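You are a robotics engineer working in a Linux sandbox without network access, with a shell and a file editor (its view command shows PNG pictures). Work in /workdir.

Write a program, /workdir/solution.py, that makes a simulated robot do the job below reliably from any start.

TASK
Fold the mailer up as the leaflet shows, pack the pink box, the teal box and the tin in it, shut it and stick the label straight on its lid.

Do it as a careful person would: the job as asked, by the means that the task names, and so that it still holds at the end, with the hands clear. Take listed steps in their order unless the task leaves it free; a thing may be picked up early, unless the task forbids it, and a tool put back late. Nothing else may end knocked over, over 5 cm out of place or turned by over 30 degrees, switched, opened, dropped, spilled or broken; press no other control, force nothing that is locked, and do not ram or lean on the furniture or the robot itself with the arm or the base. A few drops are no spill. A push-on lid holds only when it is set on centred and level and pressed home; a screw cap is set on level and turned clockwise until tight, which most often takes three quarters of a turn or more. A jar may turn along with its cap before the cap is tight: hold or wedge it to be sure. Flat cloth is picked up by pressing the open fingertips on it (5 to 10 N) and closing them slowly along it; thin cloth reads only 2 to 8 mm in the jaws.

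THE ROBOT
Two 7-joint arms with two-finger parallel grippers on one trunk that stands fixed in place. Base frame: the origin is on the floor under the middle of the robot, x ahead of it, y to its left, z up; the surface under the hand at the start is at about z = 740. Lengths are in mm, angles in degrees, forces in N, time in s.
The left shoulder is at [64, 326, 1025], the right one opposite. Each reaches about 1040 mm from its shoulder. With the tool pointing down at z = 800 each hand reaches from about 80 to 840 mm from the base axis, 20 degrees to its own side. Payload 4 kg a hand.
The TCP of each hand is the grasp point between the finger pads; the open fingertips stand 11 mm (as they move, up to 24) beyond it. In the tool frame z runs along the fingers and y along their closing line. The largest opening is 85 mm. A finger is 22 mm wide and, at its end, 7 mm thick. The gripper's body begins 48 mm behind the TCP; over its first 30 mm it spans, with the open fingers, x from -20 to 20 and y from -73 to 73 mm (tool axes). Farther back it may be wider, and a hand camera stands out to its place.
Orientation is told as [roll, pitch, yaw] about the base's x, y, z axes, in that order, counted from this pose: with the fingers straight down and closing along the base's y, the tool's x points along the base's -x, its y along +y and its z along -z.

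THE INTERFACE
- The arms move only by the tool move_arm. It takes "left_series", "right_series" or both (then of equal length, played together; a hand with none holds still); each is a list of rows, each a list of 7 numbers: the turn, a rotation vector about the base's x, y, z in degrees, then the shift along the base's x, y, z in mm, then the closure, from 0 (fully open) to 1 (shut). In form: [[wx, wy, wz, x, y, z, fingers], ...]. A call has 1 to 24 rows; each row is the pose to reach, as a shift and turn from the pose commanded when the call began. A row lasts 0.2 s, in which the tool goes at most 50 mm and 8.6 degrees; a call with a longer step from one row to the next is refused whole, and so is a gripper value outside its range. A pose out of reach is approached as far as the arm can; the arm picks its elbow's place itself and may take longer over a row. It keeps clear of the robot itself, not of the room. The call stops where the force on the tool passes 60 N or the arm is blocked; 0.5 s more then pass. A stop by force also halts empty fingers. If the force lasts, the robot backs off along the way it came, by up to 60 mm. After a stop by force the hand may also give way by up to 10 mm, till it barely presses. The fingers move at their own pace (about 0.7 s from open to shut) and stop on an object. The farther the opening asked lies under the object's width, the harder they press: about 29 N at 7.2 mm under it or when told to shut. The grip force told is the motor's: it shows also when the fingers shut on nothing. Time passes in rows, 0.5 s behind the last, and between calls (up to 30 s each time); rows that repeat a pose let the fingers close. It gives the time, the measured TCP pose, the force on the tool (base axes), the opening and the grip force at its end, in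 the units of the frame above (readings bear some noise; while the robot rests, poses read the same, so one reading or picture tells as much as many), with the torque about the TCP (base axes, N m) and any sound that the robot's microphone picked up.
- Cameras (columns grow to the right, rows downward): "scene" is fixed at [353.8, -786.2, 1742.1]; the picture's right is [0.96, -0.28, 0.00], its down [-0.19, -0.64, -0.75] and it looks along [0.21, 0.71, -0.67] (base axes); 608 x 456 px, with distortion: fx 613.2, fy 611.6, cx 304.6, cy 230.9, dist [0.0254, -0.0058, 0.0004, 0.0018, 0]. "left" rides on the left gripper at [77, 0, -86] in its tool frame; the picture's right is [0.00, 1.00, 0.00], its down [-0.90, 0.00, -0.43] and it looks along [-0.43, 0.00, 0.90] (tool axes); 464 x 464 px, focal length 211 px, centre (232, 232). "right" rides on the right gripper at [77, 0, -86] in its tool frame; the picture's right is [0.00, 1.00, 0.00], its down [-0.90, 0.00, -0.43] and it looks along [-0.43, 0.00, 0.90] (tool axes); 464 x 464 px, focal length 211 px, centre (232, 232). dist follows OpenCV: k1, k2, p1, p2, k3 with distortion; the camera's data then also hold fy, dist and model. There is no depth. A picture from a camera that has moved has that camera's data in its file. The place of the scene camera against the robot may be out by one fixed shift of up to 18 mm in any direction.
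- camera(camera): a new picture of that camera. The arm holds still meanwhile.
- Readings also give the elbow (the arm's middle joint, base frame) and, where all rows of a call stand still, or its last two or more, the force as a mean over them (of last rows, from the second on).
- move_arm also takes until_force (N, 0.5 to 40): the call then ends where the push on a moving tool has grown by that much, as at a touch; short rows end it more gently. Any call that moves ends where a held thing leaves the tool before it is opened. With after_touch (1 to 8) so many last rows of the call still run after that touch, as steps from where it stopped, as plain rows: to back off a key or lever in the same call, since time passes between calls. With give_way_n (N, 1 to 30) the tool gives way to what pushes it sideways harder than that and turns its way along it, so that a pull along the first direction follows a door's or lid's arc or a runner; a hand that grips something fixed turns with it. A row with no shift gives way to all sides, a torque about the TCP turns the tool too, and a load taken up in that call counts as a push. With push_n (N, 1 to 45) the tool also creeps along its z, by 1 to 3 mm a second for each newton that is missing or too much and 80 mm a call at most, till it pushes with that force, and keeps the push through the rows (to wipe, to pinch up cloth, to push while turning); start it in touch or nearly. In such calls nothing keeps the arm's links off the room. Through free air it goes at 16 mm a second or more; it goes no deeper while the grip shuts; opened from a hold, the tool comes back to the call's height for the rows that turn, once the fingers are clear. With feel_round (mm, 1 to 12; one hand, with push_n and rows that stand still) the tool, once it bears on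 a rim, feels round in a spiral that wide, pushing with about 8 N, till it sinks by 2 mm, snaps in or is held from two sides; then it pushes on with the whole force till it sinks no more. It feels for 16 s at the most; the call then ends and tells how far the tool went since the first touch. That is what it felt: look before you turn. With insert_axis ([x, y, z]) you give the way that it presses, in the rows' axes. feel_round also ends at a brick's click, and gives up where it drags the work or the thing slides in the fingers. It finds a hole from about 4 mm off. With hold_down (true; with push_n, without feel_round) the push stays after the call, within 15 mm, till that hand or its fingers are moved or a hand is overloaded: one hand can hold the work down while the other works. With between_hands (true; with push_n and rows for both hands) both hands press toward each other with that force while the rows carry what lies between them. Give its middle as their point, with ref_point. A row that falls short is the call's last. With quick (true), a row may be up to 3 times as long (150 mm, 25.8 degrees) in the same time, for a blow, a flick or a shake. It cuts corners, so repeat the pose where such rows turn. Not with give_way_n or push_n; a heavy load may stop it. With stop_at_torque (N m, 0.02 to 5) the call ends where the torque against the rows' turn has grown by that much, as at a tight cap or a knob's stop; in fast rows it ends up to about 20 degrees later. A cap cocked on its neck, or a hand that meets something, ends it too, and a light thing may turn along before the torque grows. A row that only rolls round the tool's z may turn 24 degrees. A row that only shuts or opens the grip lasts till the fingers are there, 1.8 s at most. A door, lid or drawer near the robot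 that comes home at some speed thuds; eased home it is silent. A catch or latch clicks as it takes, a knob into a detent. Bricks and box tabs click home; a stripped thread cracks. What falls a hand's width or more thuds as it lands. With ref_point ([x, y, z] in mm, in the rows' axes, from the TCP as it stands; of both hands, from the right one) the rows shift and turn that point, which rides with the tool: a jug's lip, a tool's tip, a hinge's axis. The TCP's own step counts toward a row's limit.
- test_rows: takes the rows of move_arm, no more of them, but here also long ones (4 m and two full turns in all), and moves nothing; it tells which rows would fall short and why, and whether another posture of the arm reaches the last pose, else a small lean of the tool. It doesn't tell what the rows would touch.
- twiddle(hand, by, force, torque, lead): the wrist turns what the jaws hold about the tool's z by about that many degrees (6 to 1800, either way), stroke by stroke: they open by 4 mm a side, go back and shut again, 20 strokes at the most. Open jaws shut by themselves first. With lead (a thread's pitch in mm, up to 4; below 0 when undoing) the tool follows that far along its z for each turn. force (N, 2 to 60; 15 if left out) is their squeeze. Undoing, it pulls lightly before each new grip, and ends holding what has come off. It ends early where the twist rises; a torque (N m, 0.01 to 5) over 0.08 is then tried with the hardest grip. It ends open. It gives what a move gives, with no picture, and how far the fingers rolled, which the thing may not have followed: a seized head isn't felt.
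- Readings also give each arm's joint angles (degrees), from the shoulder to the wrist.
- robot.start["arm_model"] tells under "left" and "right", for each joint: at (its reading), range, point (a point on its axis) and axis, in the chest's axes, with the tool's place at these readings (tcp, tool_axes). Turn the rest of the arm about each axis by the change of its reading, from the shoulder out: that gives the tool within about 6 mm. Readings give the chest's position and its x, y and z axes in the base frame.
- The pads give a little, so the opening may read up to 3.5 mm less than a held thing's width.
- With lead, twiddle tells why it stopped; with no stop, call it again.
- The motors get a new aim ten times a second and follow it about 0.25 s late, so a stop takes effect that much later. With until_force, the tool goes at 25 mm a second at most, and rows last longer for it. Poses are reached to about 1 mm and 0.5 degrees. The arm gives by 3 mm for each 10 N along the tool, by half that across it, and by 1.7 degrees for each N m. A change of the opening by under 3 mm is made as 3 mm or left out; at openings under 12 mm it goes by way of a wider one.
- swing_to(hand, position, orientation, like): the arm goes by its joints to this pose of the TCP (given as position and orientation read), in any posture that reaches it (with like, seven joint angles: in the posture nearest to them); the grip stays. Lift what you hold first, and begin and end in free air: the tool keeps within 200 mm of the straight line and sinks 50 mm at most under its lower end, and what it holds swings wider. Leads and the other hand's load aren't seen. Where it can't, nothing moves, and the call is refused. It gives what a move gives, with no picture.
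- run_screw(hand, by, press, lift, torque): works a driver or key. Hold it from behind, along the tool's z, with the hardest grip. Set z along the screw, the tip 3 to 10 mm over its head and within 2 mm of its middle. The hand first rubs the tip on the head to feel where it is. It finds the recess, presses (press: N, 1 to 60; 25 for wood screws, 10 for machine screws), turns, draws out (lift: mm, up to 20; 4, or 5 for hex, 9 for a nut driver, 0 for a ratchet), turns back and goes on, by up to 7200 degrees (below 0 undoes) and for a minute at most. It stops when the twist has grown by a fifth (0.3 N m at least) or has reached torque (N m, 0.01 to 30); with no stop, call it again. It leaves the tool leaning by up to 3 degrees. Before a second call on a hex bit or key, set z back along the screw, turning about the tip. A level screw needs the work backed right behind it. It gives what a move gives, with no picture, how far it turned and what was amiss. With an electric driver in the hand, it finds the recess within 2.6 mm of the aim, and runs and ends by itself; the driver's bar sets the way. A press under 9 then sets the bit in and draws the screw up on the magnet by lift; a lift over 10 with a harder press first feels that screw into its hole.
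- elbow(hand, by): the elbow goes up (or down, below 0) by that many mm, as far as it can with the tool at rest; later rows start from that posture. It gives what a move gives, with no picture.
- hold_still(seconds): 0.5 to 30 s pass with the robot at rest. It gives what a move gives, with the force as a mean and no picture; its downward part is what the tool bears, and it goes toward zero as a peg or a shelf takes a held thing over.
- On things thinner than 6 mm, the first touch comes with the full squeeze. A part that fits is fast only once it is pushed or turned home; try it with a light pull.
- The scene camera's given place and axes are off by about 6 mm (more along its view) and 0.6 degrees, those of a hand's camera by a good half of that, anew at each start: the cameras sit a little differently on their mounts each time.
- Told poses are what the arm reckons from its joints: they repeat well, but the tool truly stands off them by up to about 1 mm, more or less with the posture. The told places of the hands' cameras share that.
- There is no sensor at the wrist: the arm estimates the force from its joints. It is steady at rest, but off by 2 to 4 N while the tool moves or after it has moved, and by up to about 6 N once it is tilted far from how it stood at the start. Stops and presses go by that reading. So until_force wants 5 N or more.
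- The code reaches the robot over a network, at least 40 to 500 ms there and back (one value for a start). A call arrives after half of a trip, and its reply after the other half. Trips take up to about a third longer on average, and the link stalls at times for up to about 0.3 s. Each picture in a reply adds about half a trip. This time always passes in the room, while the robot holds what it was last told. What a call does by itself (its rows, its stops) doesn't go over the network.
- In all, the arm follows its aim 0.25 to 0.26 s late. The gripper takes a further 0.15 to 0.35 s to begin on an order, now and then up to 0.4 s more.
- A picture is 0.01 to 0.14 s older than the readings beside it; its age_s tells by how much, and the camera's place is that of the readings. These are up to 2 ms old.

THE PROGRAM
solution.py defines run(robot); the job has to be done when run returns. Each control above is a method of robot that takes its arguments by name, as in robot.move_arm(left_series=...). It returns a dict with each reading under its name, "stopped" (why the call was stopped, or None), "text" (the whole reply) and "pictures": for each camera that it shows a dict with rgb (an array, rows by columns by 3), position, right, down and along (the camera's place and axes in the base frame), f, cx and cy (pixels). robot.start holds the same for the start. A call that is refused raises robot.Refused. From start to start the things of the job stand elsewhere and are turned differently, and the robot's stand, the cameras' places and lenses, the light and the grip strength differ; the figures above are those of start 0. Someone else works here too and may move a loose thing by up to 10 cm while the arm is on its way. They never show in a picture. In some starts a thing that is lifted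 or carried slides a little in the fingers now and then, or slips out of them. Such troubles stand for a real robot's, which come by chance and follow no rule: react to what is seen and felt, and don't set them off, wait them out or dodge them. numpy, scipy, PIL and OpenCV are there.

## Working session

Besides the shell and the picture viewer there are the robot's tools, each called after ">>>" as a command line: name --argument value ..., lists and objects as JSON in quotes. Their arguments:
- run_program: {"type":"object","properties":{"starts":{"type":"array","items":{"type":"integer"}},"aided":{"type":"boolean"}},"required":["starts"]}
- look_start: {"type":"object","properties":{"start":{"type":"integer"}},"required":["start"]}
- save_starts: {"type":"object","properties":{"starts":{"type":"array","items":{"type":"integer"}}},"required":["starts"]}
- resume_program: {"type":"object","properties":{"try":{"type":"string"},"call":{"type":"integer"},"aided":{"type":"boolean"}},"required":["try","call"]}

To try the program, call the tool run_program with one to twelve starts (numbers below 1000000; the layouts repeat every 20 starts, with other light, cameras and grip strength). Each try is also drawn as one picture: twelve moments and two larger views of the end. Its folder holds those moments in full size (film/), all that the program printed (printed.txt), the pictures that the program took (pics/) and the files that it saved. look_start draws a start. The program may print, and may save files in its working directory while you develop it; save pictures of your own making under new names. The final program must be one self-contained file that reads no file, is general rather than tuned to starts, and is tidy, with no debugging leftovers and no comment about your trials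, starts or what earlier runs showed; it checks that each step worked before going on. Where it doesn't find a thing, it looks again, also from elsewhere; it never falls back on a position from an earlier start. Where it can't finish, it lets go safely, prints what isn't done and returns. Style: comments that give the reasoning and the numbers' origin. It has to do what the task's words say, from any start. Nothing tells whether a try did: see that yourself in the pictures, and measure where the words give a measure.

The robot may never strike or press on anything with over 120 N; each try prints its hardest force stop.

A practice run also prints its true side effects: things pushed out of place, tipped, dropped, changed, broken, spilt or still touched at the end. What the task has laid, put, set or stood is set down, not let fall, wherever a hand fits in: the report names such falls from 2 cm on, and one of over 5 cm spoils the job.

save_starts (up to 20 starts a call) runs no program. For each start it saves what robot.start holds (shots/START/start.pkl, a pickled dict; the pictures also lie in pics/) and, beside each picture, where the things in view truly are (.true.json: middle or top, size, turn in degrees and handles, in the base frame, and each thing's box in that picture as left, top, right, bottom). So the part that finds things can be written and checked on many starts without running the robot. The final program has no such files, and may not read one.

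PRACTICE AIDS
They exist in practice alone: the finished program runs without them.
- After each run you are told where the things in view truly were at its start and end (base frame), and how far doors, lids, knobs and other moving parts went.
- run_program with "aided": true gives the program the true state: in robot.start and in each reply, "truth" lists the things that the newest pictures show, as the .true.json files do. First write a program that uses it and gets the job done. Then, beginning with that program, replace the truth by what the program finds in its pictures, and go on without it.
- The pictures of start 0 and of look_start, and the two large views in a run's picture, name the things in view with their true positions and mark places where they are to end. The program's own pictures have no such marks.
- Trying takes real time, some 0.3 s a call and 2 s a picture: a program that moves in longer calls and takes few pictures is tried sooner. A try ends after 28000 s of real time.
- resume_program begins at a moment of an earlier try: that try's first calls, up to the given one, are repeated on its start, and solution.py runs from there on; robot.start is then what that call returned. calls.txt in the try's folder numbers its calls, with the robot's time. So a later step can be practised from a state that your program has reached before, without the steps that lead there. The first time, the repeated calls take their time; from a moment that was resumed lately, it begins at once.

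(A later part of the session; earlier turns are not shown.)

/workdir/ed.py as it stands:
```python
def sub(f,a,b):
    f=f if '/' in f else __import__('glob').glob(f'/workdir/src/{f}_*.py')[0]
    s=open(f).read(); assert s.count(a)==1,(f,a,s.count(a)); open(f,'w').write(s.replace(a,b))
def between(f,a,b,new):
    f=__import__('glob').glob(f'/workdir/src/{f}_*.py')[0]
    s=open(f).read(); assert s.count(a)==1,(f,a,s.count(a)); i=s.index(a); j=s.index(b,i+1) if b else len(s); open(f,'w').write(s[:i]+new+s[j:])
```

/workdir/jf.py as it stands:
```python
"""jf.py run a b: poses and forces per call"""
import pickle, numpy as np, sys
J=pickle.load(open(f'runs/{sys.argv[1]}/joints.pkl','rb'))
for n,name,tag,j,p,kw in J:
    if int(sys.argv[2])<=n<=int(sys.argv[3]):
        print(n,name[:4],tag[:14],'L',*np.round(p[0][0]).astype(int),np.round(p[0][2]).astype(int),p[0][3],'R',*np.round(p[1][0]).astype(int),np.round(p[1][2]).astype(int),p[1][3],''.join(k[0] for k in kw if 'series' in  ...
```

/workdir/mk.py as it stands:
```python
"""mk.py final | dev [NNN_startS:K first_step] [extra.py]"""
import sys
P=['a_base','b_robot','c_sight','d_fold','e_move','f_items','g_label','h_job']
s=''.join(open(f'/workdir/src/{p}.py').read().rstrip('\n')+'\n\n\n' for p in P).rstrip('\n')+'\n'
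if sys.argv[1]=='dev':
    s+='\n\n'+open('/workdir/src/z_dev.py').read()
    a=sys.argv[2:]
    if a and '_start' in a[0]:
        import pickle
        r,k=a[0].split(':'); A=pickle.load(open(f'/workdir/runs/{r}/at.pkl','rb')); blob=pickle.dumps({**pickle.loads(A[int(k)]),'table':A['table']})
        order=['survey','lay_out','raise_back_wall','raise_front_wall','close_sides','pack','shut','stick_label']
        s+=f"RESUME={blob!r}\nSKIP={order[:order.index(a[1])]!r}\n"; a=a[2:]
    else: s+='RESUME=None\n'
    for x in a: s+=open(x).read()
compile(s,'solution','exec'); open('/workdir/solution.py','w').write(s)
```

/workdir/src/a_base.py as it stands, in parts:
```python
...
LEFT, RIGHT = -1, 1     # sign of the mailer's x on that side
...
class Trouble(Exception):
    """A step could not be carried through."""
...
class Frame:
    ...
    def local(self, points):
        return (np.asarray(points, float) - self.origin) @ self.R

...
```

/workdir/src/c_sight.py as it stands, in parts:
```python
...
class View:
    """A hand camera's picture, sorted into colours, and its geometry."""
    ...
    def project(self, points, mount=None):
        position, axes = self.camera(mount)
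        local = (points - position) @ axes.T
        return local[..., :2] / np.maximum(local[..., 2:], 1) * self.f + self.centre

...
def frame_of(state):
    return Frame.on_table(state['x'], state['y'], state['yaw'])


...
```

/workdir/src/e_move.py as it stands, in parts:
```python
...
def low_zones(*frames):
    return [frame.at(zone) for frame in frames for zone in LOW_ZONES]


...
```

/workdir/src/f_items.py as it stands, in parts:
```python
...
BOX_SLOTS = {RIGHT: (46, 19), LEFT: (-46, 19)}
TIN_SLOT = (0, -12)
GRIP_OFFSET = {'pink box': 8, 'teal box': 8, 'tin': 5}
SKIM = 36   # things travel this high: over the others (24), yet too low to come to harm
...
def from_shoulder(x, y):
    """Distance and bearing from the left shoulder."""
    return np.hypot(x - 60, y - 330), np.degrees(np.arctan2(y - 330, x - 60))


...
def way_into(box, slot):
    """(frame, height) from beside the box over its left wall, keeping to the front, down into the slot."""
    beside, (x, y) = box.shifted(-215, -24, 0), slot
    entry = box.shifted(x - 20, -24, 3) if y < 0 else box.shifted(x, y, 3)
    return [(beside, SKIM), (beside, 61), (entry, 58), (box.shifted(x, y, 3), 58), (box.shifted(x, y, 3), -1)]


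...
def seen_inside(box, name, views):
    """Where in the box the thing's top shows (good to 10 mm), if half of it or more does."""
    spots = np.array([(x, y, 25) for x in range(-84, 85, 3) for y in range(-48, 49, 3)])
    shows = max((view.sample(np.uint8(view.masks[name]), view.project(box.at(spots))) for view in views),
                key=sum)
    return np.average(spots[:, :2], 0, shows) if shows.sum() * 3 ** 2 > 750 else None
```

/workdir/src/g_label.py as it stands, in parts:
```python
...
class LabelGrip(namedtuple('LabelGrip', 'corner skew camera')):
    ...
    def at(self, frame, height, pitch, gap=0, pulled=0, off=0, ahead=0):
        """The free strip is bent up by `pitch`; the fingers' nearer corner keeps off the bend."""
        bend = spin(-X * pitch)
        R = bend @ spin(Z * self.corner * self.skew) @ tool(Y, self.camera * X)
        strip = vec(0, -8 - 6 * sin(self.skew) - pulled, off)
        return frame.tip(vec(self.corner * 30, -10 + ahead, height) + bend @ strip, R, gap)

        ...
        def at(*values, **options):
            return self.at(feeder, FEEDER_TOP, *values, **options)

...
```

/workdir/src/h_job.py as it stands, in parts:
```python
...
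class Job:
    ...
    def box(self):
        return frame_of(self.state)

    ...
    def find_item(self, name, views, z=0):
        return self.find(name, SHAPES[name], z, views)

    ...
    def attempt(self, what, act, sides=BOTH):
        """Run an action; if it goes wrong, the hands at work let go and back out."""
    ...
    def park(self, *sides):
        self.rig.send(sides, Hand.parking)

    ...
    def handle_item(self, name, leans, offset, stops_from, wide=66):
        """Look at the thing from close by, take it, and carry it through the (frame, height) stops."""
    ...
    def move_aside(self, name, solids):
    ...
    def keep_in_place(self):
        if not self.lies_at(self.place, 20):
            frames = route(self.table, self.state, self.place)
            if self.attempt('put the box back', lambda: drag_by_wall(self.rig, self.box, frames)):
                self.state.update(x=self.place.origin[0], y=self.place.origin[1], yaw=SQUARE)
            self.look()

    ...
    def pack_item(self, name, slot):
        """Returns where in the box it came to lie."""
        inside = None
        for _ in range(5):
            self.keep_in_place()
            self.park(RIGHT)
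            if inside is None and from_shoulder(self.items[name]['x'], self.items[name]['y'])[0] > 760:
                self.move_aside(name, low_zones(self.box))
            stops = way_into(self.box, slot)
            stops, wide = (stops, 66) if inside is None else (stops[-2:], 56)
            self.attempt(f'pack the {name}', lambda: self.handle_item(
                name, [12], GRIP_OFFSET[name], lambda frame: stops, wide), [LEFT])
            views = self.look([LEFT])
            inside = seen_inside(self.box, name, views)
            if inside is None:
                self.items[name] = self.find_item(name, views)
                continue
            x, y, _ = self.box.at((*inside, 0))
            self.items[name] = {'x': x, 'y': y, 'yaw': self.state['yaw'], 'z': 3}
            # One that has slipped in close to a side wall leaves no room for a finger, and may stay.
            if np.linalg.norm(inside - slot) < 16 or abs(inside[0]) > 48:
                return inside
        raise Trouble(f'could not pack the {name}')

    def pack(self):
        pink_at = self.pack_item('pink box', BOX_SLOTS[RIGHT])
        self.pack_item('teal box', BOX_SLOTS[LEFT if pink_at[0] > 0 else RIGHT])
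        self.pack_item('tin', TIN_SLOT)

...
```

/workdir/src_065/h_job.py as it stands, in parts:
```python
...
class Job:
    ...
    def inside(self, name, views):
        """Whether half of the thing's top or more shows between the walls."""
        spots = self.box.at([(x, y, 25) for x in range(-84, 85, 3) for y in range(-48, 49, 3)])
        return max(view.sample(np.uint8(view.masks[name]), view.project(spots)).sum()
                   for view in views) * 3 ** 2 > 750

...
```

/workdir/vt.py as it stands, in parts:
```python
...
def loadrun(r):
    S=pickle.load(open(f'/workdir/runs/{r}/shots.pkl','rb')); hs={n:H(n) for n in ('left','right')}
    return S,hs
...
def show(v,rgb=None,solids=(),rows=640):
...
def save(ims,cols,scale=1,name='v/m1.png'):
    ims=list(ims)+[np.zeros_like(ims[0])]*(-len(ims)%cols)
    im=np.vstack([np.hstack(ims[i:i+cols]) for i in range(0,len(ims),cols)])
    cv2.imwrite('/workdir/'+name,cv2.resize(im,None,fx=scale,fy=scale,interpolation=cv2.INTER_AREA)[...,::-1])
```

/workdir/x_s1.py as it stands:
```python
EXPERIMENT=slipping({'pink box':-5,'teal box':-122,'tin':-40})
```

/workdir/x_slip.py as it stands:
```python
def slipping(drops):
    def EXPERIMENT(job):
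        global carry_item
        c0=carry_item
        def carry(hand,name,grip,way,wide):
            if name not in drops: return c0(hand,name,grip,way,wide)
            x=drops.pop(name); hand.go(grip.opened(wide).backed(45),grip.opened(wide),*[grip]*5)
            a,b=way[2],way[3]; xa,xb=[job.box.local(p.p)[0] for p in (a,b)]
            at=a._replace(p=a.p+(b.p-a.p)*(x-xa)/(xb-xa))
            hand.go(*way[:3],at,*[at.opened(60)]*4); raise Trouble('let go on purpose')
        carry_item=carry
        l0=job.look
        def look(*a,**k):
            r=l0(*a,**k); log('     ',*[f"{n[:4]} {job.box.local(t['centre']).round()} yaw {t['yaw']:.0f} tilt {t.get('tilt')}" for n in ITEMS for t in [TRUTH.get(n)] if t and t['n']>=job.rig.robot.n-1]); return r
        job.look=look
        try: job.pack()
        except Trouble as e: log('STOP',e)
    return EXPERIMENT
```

```bash
cd /workdir && cut -c1-170 runs/070_start19/log.txt | grep -v swing | head -70
```

```text
== pack () #0 t=532
pack the pink box #1
  pink box #5 760,301,-85 err 1.4,-1.1,0.1
!! While trying to pack the pink box: let go on purpose
  look #12 t=559 q=0.89 572,32,-89 err 2.8,-2.3,1.1 
      pink [-8.  8. 15.] yaw -89 tilt 0 teal [-326.  124.   12.] yaw -120 tilt 0 tin [-353.  216.   10.] yaw 164 tilt 0
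pack the pink box #13
  pink box #15 583,38,-89 err 4.9,-1.8,-1.8
   grip the pink box 42.0
   grip the pink box 42.0
  look #23 t=579 q=0.92 572,29,-89 err 2.8,-2.2,1.1 
      pink [43. 15. 15.] yaw -88 tilt 0 teal [-329.  124.   12.] yaw -120 tilt 0 tin [-355.  216.   10.] yaw 164 tilt 0
pack the teal box #24
  teal box #26 687,360,-120 err 1.5,-0.6,-0.6
!! While trying to pack the teal box: let go on purpose
  look #35 t=599 q=0.87 572,29,-89 err 2.7,-2.8,1.2 
      pink [43. 15. 15.] yaw -88 tilt 0 teal [-126.   -4.   12.] yaw -91 tilt 0 tin [-356.  217.   10.] yaw 164 tilt 0
  teal box #35 566,152,-91 err 2.8,-1.5,0.2
pack the teal box #36
  teal box #38 566,152,-91 err -0.7,-5.2,-3.4
   grip the teal box 42.4
   grip the teal box 42.4
  look #46 t=624 q=0.88 573,29,-89 err 2.7,-2.4,0.7 
      pink [44. 14. 15.] yaw -89 tilt 0 teal [-47.  13.  15.] yaw 5 tilt 0 tin [-357.  213.   10.] yaw 164 tilt 0
pack the tin #47
  tin #49 778,390,164 err 2.4,-0.5,37.9
!! While trying to pack the tin: let go on purpose
  look #56 t=642 q=0.86 572,29,-89 err 2.8,-2.2,1.0 
      pink [44. 15. 15.] yaw -89 tilt 0 teal [-47.  14.  15.] yaw 5 tilt 0 tin [-40. -23.  26.] yaw 143 tilt 43
pack the tin #57
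  tin #66 550,66,143 err -3.3,1.5,36.4 tilt 43
   stop #71 stopped in row 1 (left hand): the force on the tool changed by as much as was asked; the commanded pose now lies on the row's line, as far along as the tool g
!! While trying to pack the tin: a finger met something beside the tin
  look #76 t=696 q=0.81 572,29,-89 err 3.0,-2.4,1.0 
      pink [44. 15. 15.] yaw -89 tilt 0 teal [-46.  14.  15.] yaw 5 tilt 0 tin [-40. -24.  26.] yaw 143 tilt 43
pack the tin #77
  tin #87 550,66,143 err -0.8,4.5,-32.1 tilt 43
   stop #92 stopped in row 1 (left hand): the force on the tool changed by as much as was asked; the commanded pose now lies on the row's line, as far along as the tool g
!! While trying to pack the tin: a finger met something beside the tin
  look #97 t=744 q=0.82 573,31,-89 err 2.0,-2.5,0.3 
      pink [44. 15. 15.] yaw -89 tilt 0 teal [-46.  14.  15.] yaw 5 tilt 0 tin [-40. -24.  26.] yaw 143 tilt 43
pack the tin #98
  tin #105 550,68,143 err -3.1,-0.2,-35.9 tilt 43
   stop #110 stopped in row 1 (left hand): the force on the tool changed by as much as was asked; the commanded pose now lies on the row's line, as far along as the tool 
!! While trying to pack the tin: a finger met something beside the tin
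  look #115 t=788 q=0.86 574,32,-89 err 2.8,-2.6,0.2 
      pink [44. 15. 15.] yaw -89 tilt 0 teal [-46.  14.  15.] yaw 5 tilt 0 tin [-40. -24.  26.] yaw 143 tilt 43
pack the tin #116
  tin #123 552,69,143 err -3.9,-3.6,37.0 tilt 43
   stop #128 stopped in row 1 (left hand): the force on the tool changed by as much as was asked; the commanded pose now lies on the row's line, as far along as the tool 
!! While trying to pack the tin: a finger met something beside the tin
  look #133 t=830 q=0.88 576,35,-90 err 2.5,-2.1,0.6 
      pink [44. 15. 15.] yaw -90 tilt 0 teal [-47.  14.  15.] yaw 4 tilt 0 tin [-40. -24.  26.] yaw 142 tilt 43
STOP could not pack the tin
end 133 829.6
```

```bash
cd /workdir && python3 - <<'E'
from ed import *
sub('f',"TIN_SLOT = (0, -12)","TIN_SLOT = (0, -16)")
sub('f',"'tin': 5}","'tin': 1}")
sub('h','''            stops = way_into(self.box, slot)
            stops, wide = (stops, 66) if inside is None else (stops[-2:], 56)
            self.attempt(f'pack the {name}', lambda: self.handle_item(
                name, [12], GRIP_OFFSET[name], lambda frame: stops, wide), [LEFT])
''','''            stops, lean, wide = way_into(self.box, slot), 12, 66
            if inside is not None:  # between the walls there is less room to open the jaws or to lean
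                stops, lean, wide = stops[-2:], 12 if max(inside[1], slot[1]) > -8 else 0, 56
            self.attempt(f'pack the {name}', lambda: self.handle_item(
                name, [lean], GRIP_OFFSET[name], lambda frame: stops, wide), [LEFT])
''')
E
echo "EXPERIMENT=slipping({'pink box':-97,'teal box':-84,'tin':-40})" > x_s1.py; python3 mk.py dev 065_start19:194 pack x_slip.py x_s1.py
```

```text
(no output)
```

>>> resume_program --try "065_start19" --call 194 --aided true

```text
start 19: the program ran to its end; ended at 904 s after 152 calls; force stops 0; side effects: none; picture: runs/071_start19/film.png
truly, at the start (base frame, mm): mailer middle [622.0, -50.0, 741.0], turned -116.0 degrees; pink box middle [642.0, 189.0, 752.0], turned -85.0 degrees; mailer inside top [625.0, -52.0, 743.0], turned -116.0 degrees; teal box middle [687.0, 360.0, 752.0], turned -120.0 degrees; tin middle [738.0, 207.0, 750.0], turned 164.0 degrees; label middle [664.0, -349.0, 816.0], turned -69.0 degrees; mailer right inner wall middle [545.0, -205.0, 741.0], turned to 0.0 degrees (shut 90.0, open 0.0); mailer right wall top middle [557.0, -181.0, 741.0], turned to 0.0 degrees (shut 90.0, open 0.0); mailer right outer wall middle [569.0, -156.0, 741.0], turned to -0.0 degrees (shut 90.0, open 0.0); mailer right front ear middle [507.0, -118.0, 741.0], turned to -0.0 degrees (shut 90.0, open 0.0); mailer right back ear middle [637.0, -182.0, 741.0], turned to 0.0 degrees (shut 90.0, open 0.0); mailer front wall middle [556.0, -18.0, 741.0], turned to 0.0 degrees (shut 90.0, open 0.0); mailer right lid wing middle [709.0, -205.0, 741.0], turned to 0.0 degrees (shut 90.0, open 0.0); label feeder middle [713.0, -329.0, 777.0], turned -69.0 degrees; mailer back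 wall middle [688.0, -83.0, 741.0], turned to -0.0 degrees (shut 90.0, open 0.0); mailer lid middle [753.0, -116.0, 741.0], turned to -0.0 degrees (shut 90.0, open 0.0)
truly, at the end (base frame, mm): mailer middle [572.0, 42.0, 741.0], turned -87.0 degrees; pink box middle [595.0, -4.0, 755.0], turned 93.0 degrees; mailer inside top [576.0, 42.0, 743.0], turned -87.0 degrees; teal box middle [579.0, 115.0, 764.0], turned -111.0 degrees; tin middle [545.0, 74.0, 753.0], turned 156.0 degrees; label middle [664.0, -349.0, 816.0], turned -69.0 degrees; mailer left lid wing middle [617.0, 144.0, 839.0], turned to 0.0 degrees (shut 90.0, open 0.0); mailer tuck flap middle [622.0, 44.0, 907.0], turned to 0.3 degrees (shut 90.0, open 0.0); mailer right lid wing middle [627.0, -55.0, 839.0], turned to 0.0 degrees (shut 90.0, open 0.0); mailer left wall top middle [568.0, 132.0, 790.0], turned to 93.7 degrees (shut 90.0, open 0.0); mailer lid middle [622.0, 44.0, 838.0], turned to 0.3 degrees (shut 90.0, open 0.0); label feeder middle [713.0, -329.0, 777.0], turned -69.0 degrees; mailer left outer wall middle [567.0, 135.0, 766.0], turned to 89.4 degrees (shut 90.0, open 0.0); mailer left inner wall middle [568.0, 128.0, 766.0], turned to 85.4 degrees (shut 90.0, open 0.0); mailer right wall top middle [576.0, -48.0, 790.0], turned to 93.8 degrees (shut 90.0, open 0.0); mailer right outer wall middle [577.0, -51.0, 766.0], turned to 89.4 degrees (shut 90.0, open 0.0)
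truly, parts that move: mailer right inner wall turns from 90 (shut) to 0 (open) degrees: 0 at the start, 0 to 85.3 on the way, 85.3 at the end; mailer right wall top turns from 90 (shut) to 0 (open) degrees: 0 at the start, 0 to 93.9 on the way, 93.8 at the end; mailer right outer wall turns from 90 (shut) to 0 (open) degrees: -0 at the start, -0 to 89.4 on the way, 89.4 at the end; mailer right front ear turns from 90 (shut) to 0 (open) degrees: -0 at the start, -0 to -0 on the way, -0 at the end; mailer right back ear turns from 90 (shut) to 0 (open) degrees: 0 at the start, 0 to 0 on the way, 0 at the end; mailer front wall turns from 90 (shut) to 0 (open) degrees: 0 at the start, 0 to 91.1 on the way, 90.9 at the end; mailer right lid wing turns from 90 (shut) to 0 (open) degrees: 0 at the start, 0 to 0 on the way, 0 at the end; mailer back wall turns from 90 (shut) to 0 (open) degrees: -0 at the start, -0 to 89.5 on the way, 89.5 at the end
While trying to pack the pink box: let go on purpose
While trying to pack the teal box: let go on purpose
While trying to pack the tin: let go on purpose
While trying to pack the tin: a finger met something beside the tin
While trying to pack the tin: a finger met something beside the tin
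While trying to pack the tin: a finger met something beside the tin
While trying to pack the tin: a finger met something beside the tin
```

```bash
cd /workdir && cut -c1-150 runs/071_start19/log.txt | grep -v swing | head -60
```

```text
== pack () #0 t=532
pack the pink box #1
  pink box #5 760,301,-85 err 1.7,-1.5,-0.1
!! While trying to pack the pink box: let go on purpose
  look #12 t=558 q=0.88 572,32,-89 err 2.6,-2.1,1.1 
      pink [-143.   -5.   12.] yaw 91 tilt 180 teal [-326.  124.   12.] yaw -120 tilt 0 tin [-353.  216.   10.] yaw 164 tilt 0
  pink box #12 564,173,91 err 1.7,-1.2,1.0 tilt 180
pack the pink box #13
  pink box #15 564,173,91 err 0.5,-1.0,0.5 tilt 180
   grip the pink box 41.2
   grip the pink box 41.2
  look #23 t=579 q=0.88 573,28,-88 err 2.1,-2.9,0.5 
      pink [42. 18. 15.] yaw 92 tilt 180 teal [-330.  127.   12.] yaw -120 tilt 0 tin [-356.  219.   10.] yaw 164 tilt 0
pack the teal box #24
  teal box #26 687,360,-120 err 1.7,-0.5,-1.0
!! While trying to pack the teal box: let go on purpose
  look #35 t=600 q=0.88 573,28,-88 err 2.6,-2.0,0.6 
      pink [43. 17. 15.] yaw 92 tilt 180 teal [-74.   8.  24.] yaw -171 tilt 90 tin [-354.  219.   10.] yaw 164 tilt 0
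pack the tin #36
  tin #38 778,390,164 err 2.2,-0.4,17.2
!! While trying to pack the tin: let go on purpose
  look #45 t=619 q=0.88 573,28,-88 err 2.5,-2.2,0.6 
      pink [43. 18. 15.] yaw 92 tilt 180 teal [-74.   8.  24.] yaw -106 tilt 90 tin [-38. -29.  13.] yaw 156 tilt 0
  tin #52 545,63,156 err -1.4,2.2,22.9
pack the tin #53
  tin #62 545,63,156 err -0.3,1.8,-44.7
   stop #67 stopped in row 1 (left hand): the force on the tool changed by as much as was asked; the commanded pose now lies on the row's line, as far
!! While trying to pack the tin: a finger met something beside the tin
  look #72 t=694 q=0.79 572,34,-89 err 2.8,-2.8,0.6 
      pink [43. 18. 15.] yaw 91 tilt 180 teal [-75.   7.  24.] yaw -110 tilt 90 tin [-38. -28.  13.] yaw 155 tilt 0
  tin #77 546,68,155 err -1.2,1.4,43.1
pack the tin #78
  tin #87 546,68,155 err -2.3,2.4,44.0
   stop #92 stopped in row 1 (left hand): the force on the tool changed by as much as was asked; the commanded pose now lies on the row's line, as far
!! While trying to pack the tin: a finger met something beside the tin
  look #97 t=758 q=0.84 571,36,-89 err 2.4,-2.1,0.3 
      pink [42. 19. 15.] yaw 91 tilt 180 teal [-74.   8.  24.] yaw -111 tilt 90 tin [-38. -28.  13.] yaw 155 tilt 0
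  tin #102 545,71,155 err -1.7,1.7,25.1
pack the tin #103
  tin #112 545,71,155 err -1.7,2.6,23.7
   stop #117 stopped in row 1 (left hand): the force on the tool changed by as much as was asked; the commanded pose now lies on the row's line, as fa
!! While trying to pack the tin: a finger met something beside the tin
  look #122 t=825 q=0.79 572,39,-88 err 2.2,-2.4,0.7 
      pink [43. 18. 15.] yaw 92 tilt 180 teal [-74.   8.  24.] yaw -110 tilt 90 tin [-38. -27.  13.] yaw 156 tilt 0
  tin #127 545,73,156 err -1.2,2.0,44.3
pack the tin #128
  tin #137 545,73,156 err -2.0,1.0,27.8
   stop #142 stopped in row 1 (left hand): the force on the tool changed by as much as was asked; the commanded pose now lies on the row's line, as fa
!! While trying to pack the tin: a finger met something beside the tin
  look #147 t=891 q=0.78 572,42,-87 err 2.4,-2.5,0.7 
      pink [45. 18. 15.] yaw 93 tilt 180 teal [-75.   9.  24.] yaw -111 tilt 90 tin [-36. -27.  13.] yaw 156 tilt 0
  tin #152 545,74,156 err -2.5,1.5,25.4
STOP could not pack the tin
end 152 902.9
```

```bash
cd /workdir && python3 jf.py 071_start19 63 68; python3 - <<'E'
from vt import *
S,hs=loadrun('071_start19'); ims=[]
for n in (45,55,35):
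    x=[x for x in S if x['n']<=n][-1]; v=View(x['pic'],hs[x['cam']]); t=x['truth']['tin' if n>40 else 'teal box']; c=np.clip(v.project(np.array(t['centre'])),100,820)
    for im in (show(v,x['pic']['rgb'],(),928),show(v,None,(),928)):
        ims.append(cv2.getRectSubPix(im,(200,200),tuple(c.tolist())))
save(ims,6)
E
```

```text
63 move pack the tin L 600 260 1080 [-1  1  0] 85.2 R 599 -261 1080 [ 0 -2 -1] 84.8 l 1
64 swin pack the tin L 499 259 1070 [ 0 -1  1] 85.2 R 599 -261 1080 [ 0 -1 -1] 84.8  0
65 move pack the tin L 514 74 890 [0 0 2] 66.5 R 599 -260 1080 [-1 -1  0] 84.8 l 7
66 move pack the tin L 530 70 816 [-1  1  1] 66.5 R 599 -260 1080 [-1 -1 -1] 84.8 l 2
67 move pack the tin L 534 66 799 [-1 -1  5] 66.8 R 599 -260 1080 [ 0 -1 -1] 84.8 l 1
68 move pack the tin L 534 69 798 [1 0 1] 82.0 R 599 -260 1080 [ 0 -1 -1] 84.8 l 5
```

View /workdir/v/m1.png

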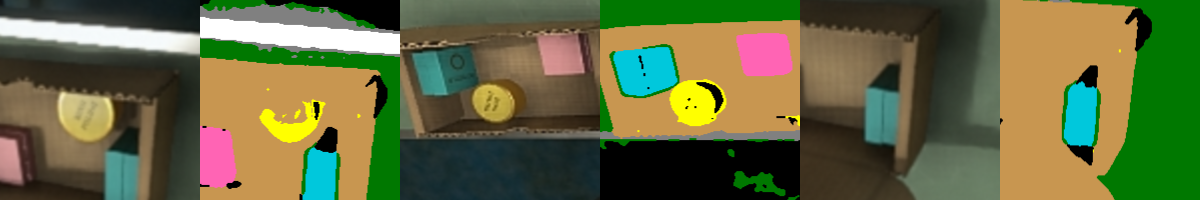

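```bash
cd /workdir && python3 - <<'E'
from ed import *
between('h','    def pack_item','    def pack(self)','''    def place_inside(self, name):
        """Find the thing again. Returns where in the box it lies, or None if it is not in there."""
        views = self.look([LEFT])
        place = seen_inside(self.box, name, views)
        if place is None:
            self.items[name] = self.find_item(name, views)
            place = self.box.local(frame_of(self.items[name]).origin)[:2]
        if (np.abs(place) < (85, 48)).all():
            x, y, _ = self.box.at((*place, 0))
            self.items[name] = {'x': x, 'y': y, 'yaw': self.state['yaw'], 'z': 3}
            return place

    def pack_item(self, name, slot):
        """Returns where in the box it came to lie."""
        place = None
        for tries_left in range(4, -1, -1):
            self.keep_in_place()
            self.park(RIGHT)
            stops, lean, wide = way_into(self.box, slot), 12, 66
            if place is not None:   # between the walls there is less room to open the jaws or to lean
                stops, lean, wide = stops[-2:], 12 if max(place[1], slot[1]) > -8 else 0, 56
            elif from_shoulder(self.items[name]['x'], self.items[name]['y'])[0] > 760:
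                self.move_aside(name, low_zones(self.box))
            self.attempt(f'pack the {name}', lambda: self.handle_item(
                name, [lean], GRIP_OFFSET[name], lambda frame: stops, wide), [LEFT])
            place = self.place_inside(name)
            # One that has slipped in close to a side wall leaves no room for a finger, and may stay.
            if place is not None and (np.linalg.norm(place - slot) < 16 or abs(place[0]) > 48 or tries_left < 2):
                return place
        raise Trouble(f'could not pack the {name}')

''')
E
python3 mk.py dev 065_start19:194 pack x_slip.py x_s1.py; sed -i 's/try: job.pack()/try: job.pack(); job.shut()/' x_slip.py;  python3 mk.py dev 065_start19:194 pack x_slip.py x_s1.py
```

```text
(no output)
```

>>> resume_program --try "065_start19" --call 194 --aided true

```text
start 19: the program ran to its end; ended at 593 s after 28 calls; force stops 0; side effects: none; picture: runs/072_start19/film.png
truly, at the start (base frame, mm): mailer middle [622.0, -50.0, 741.0], turned -116.0 degrees; pink box middle [642.0, 189.0, 752.0], turned -85.0 degrees; mailer inside top [625.0, -52.0, 743.0], turned -116.0 degrees; teal box middle [687.0, 360.0, 752.0], turned -120.0 degrees; tin middle [738.0, 207.0, 750.0], turned 164.0 degrees; label middle [664.0, -349.0, 816.0], turned -69.0 degrees; mailer right inner wall middle [545.0, -205.0, 741.0], turned to 0.0 degrees (shut 90.0, open 0.0); mailer right wall top middle [557.0, -181.0, 741.0], turned to 0.0 degrees (shut 90.0, open 0.0); mailer right outer wall middle [569.0, -156.0, 741.0], turned to -0.0 degrees (shut 90.0, open 0.0); mailer right front ear middle [507.0, -118.0, 741.0], turned to -0.0 degrees (shut 90.0, open 0.0); mailer right back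 ear middle [637.0, -182.0, 741.0], turned to 0.0 degrees (shut 90.0, open 0.0); mailer front wall middle [556.0, -18.0, 741.0], turned to 0.0 degrees (shut 90.0, open 0.0); mailer right lid wing middle [709.0, -205.0, 741.0], turned to 0.0 degrees (shut 90.0, open 0.0); label feeder middle [713.0, -329.0, 777.0], turned -69.0 degrees; mailer back wall middle [688.0, -83.0, 741.0], turned to -0.0 degrees (shut 90.0, open 0.0); mailer lid middle [753.0, -116.0, 741.0], turned to -0.0 degrees (shut 90.0, open 0.0)
truly, at the end (base frame, mm): mailer middle [572.0, 32.0, 741.0], turned -89.0 degrees; pink box middle [574.0, 143.0, 761.0], turned -93.0 degrees; mailer inside top [576.0, 32.0, 743.0], turned -89.0 degrees; teal box middle [687.0, 360.0, 752.0], turned -120.0 degrees; tin middle [778.0, 390.0, 750.0], turned 164.0 degrees; label middle [664.0, -349.0, 816.0], turned -69.0 degrees; mailer tuck flap middle [623.0, 33.0, 907.0], turned to 0.3 degrees (shut 90.0, open 0.0); mailer left lid wing middle [620.0, 132.0, 839.0], turned to 0.0 degrees (shut 90.0, open 0.0); mailer right lid wing middle [625.0, -67.0, 839.0], turned to 0.0 degrees (shut 90.0, open 0.0); mailer lid middle [623.0, 33.0, 838.0], turned to 0.2 degrees (shut 90.0, open 0.0); mailer left wall top middle [570.0, 122.0, 790.0], turned to 93.9 degrees (shut 90.0, open 0.0); mailer right wall top middle [575.0, -59.0, 790.0], turned to 93.9 degrees (shut 90.0, open 0.0); mailer left outer wall middle [570.0, 125.0, 766.0], turned to 89.4 degrees (shut 90.0, open 0.0); mailer left inner wall middle [570.0, 118.0, 766.0], turned to 85.2 degrees (shut 90.0, open 0.0); mailer right outer wall middle [575.0, -62.0, 766.0], turned to 89.4 degrees (shut 90.0, open 0.0); mailer right inner wall middle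 [575.0, -55.0, 766.0], turned to 85.3 degrees (shut 90.0, open 0.0)
truly, parts that move: mailer right inner wall turns from 90 (shut) to 0 (open) degrees: 0 at the start, 0 to 85.3 on the way, 85.3 at the end; mailer right wall top turns from 90 (shut) to 0 (open) degrees: 0 at the start, 0 to 93.9 on the way, 93.9 at the end; mailer right outer wall turns from 90 (shut) to 0 (open) degrees: -0 at the start, -0 to 89.4 on the way, 89.4 at the end; mailer right front ear turns from 90 (shut) to 0 (open) degrees: -0 at the start, -0 to -0 on the way, -0 at the end; mailer right back ear turns from 90 (shut) to 0 (open) degrees: 0 at the start, 0 to 0 on the way, 0 at the end; mailer front wall turns from 90 (shut) to 0 (open) degrees: 0 at the start, 0 to 90 on the way, 90 at the end; mailer right lid wing turns from 90 (shut) to 0 (open) degrees: 0 at the start, 0 to 0 on the way, 0 at the end; mailer back wall turns from 90 (shut) to 0 (open) degrees: -0 at the start, -0 to 89.3 on the way, 89.3 at the end
While trying to pack the pink box: let go on purpose
```

```bash
cd /workdir && cut -c1-150 runs/072_start19/log.txt | grep -v swing | sed -n '/pack the tin/,$p' | head -60
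```

```text
(no output)
```

```bash
cd /workdir && ls && ls src && wc -l src/*.py && tail -60 runs/072_start19/log.txt
```

```text
L.py
dry.py
ed.py
exp
exp2
fake.py
fake2.py
fix
jf.py
kin0.py
lay.py
lib0.py
mk.py
mont.py
mp.py
pics
runs
shots
sm.py
solution.py
sp.py
src
src_053
src_060
src_065
start0
t1.py
t10.py
t11.py
t12.py
t13.py
t14.py
t15.py
t16.py
t17.py
t18.py
t2.py
t3.py
t4.py
t5.py
t6.py
t7.py
t8.py
t9.py
t_search.py
v
vis0.py
vt.py
x_hold.py
x_j.py
x_lay.py
x_peel.py
x_peel2.py
x_roll.py
x_s1.py
x_shut.py
x_slip.py
a_base.py
b_robot.py
c_sight.py
d_fold.py
e_move.py
f_items.py
g_label.py
h_job.py
z_dev.py
z_tools.py
  188 src/a_base.py
  249 src/b_robot.py
  338 src/c_sight.py
  349 src/d_fold.py
  119 src/e_move.py
   80 src/f_items.py
  140 src/g_label.py
  346 src/h_job.py
  121 src/z_dev.py
   42 src/z_tools.py
 1972 total
== pack () #0 t=532
pack the pink box #1
   swing left #3
  pink box #5 760,301,-85 err 1.8,-0.9,-0.6
!! While trying to pack the pink box: let go on purpose
  look #12 t=559 q=0.84 572,32,-89 err 2.8,-2.2,1.2 
      pink [-113.    4.   21.] yaw -93 tilt 90 teal [-326.  125.   12.] yaw -120 tilt 0 tin [-352.  217.   10.] yaw 164 tilt 0
   swing left #14
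   swing right #16
STOP the pink box is not to be seen
end 28 592.4
```

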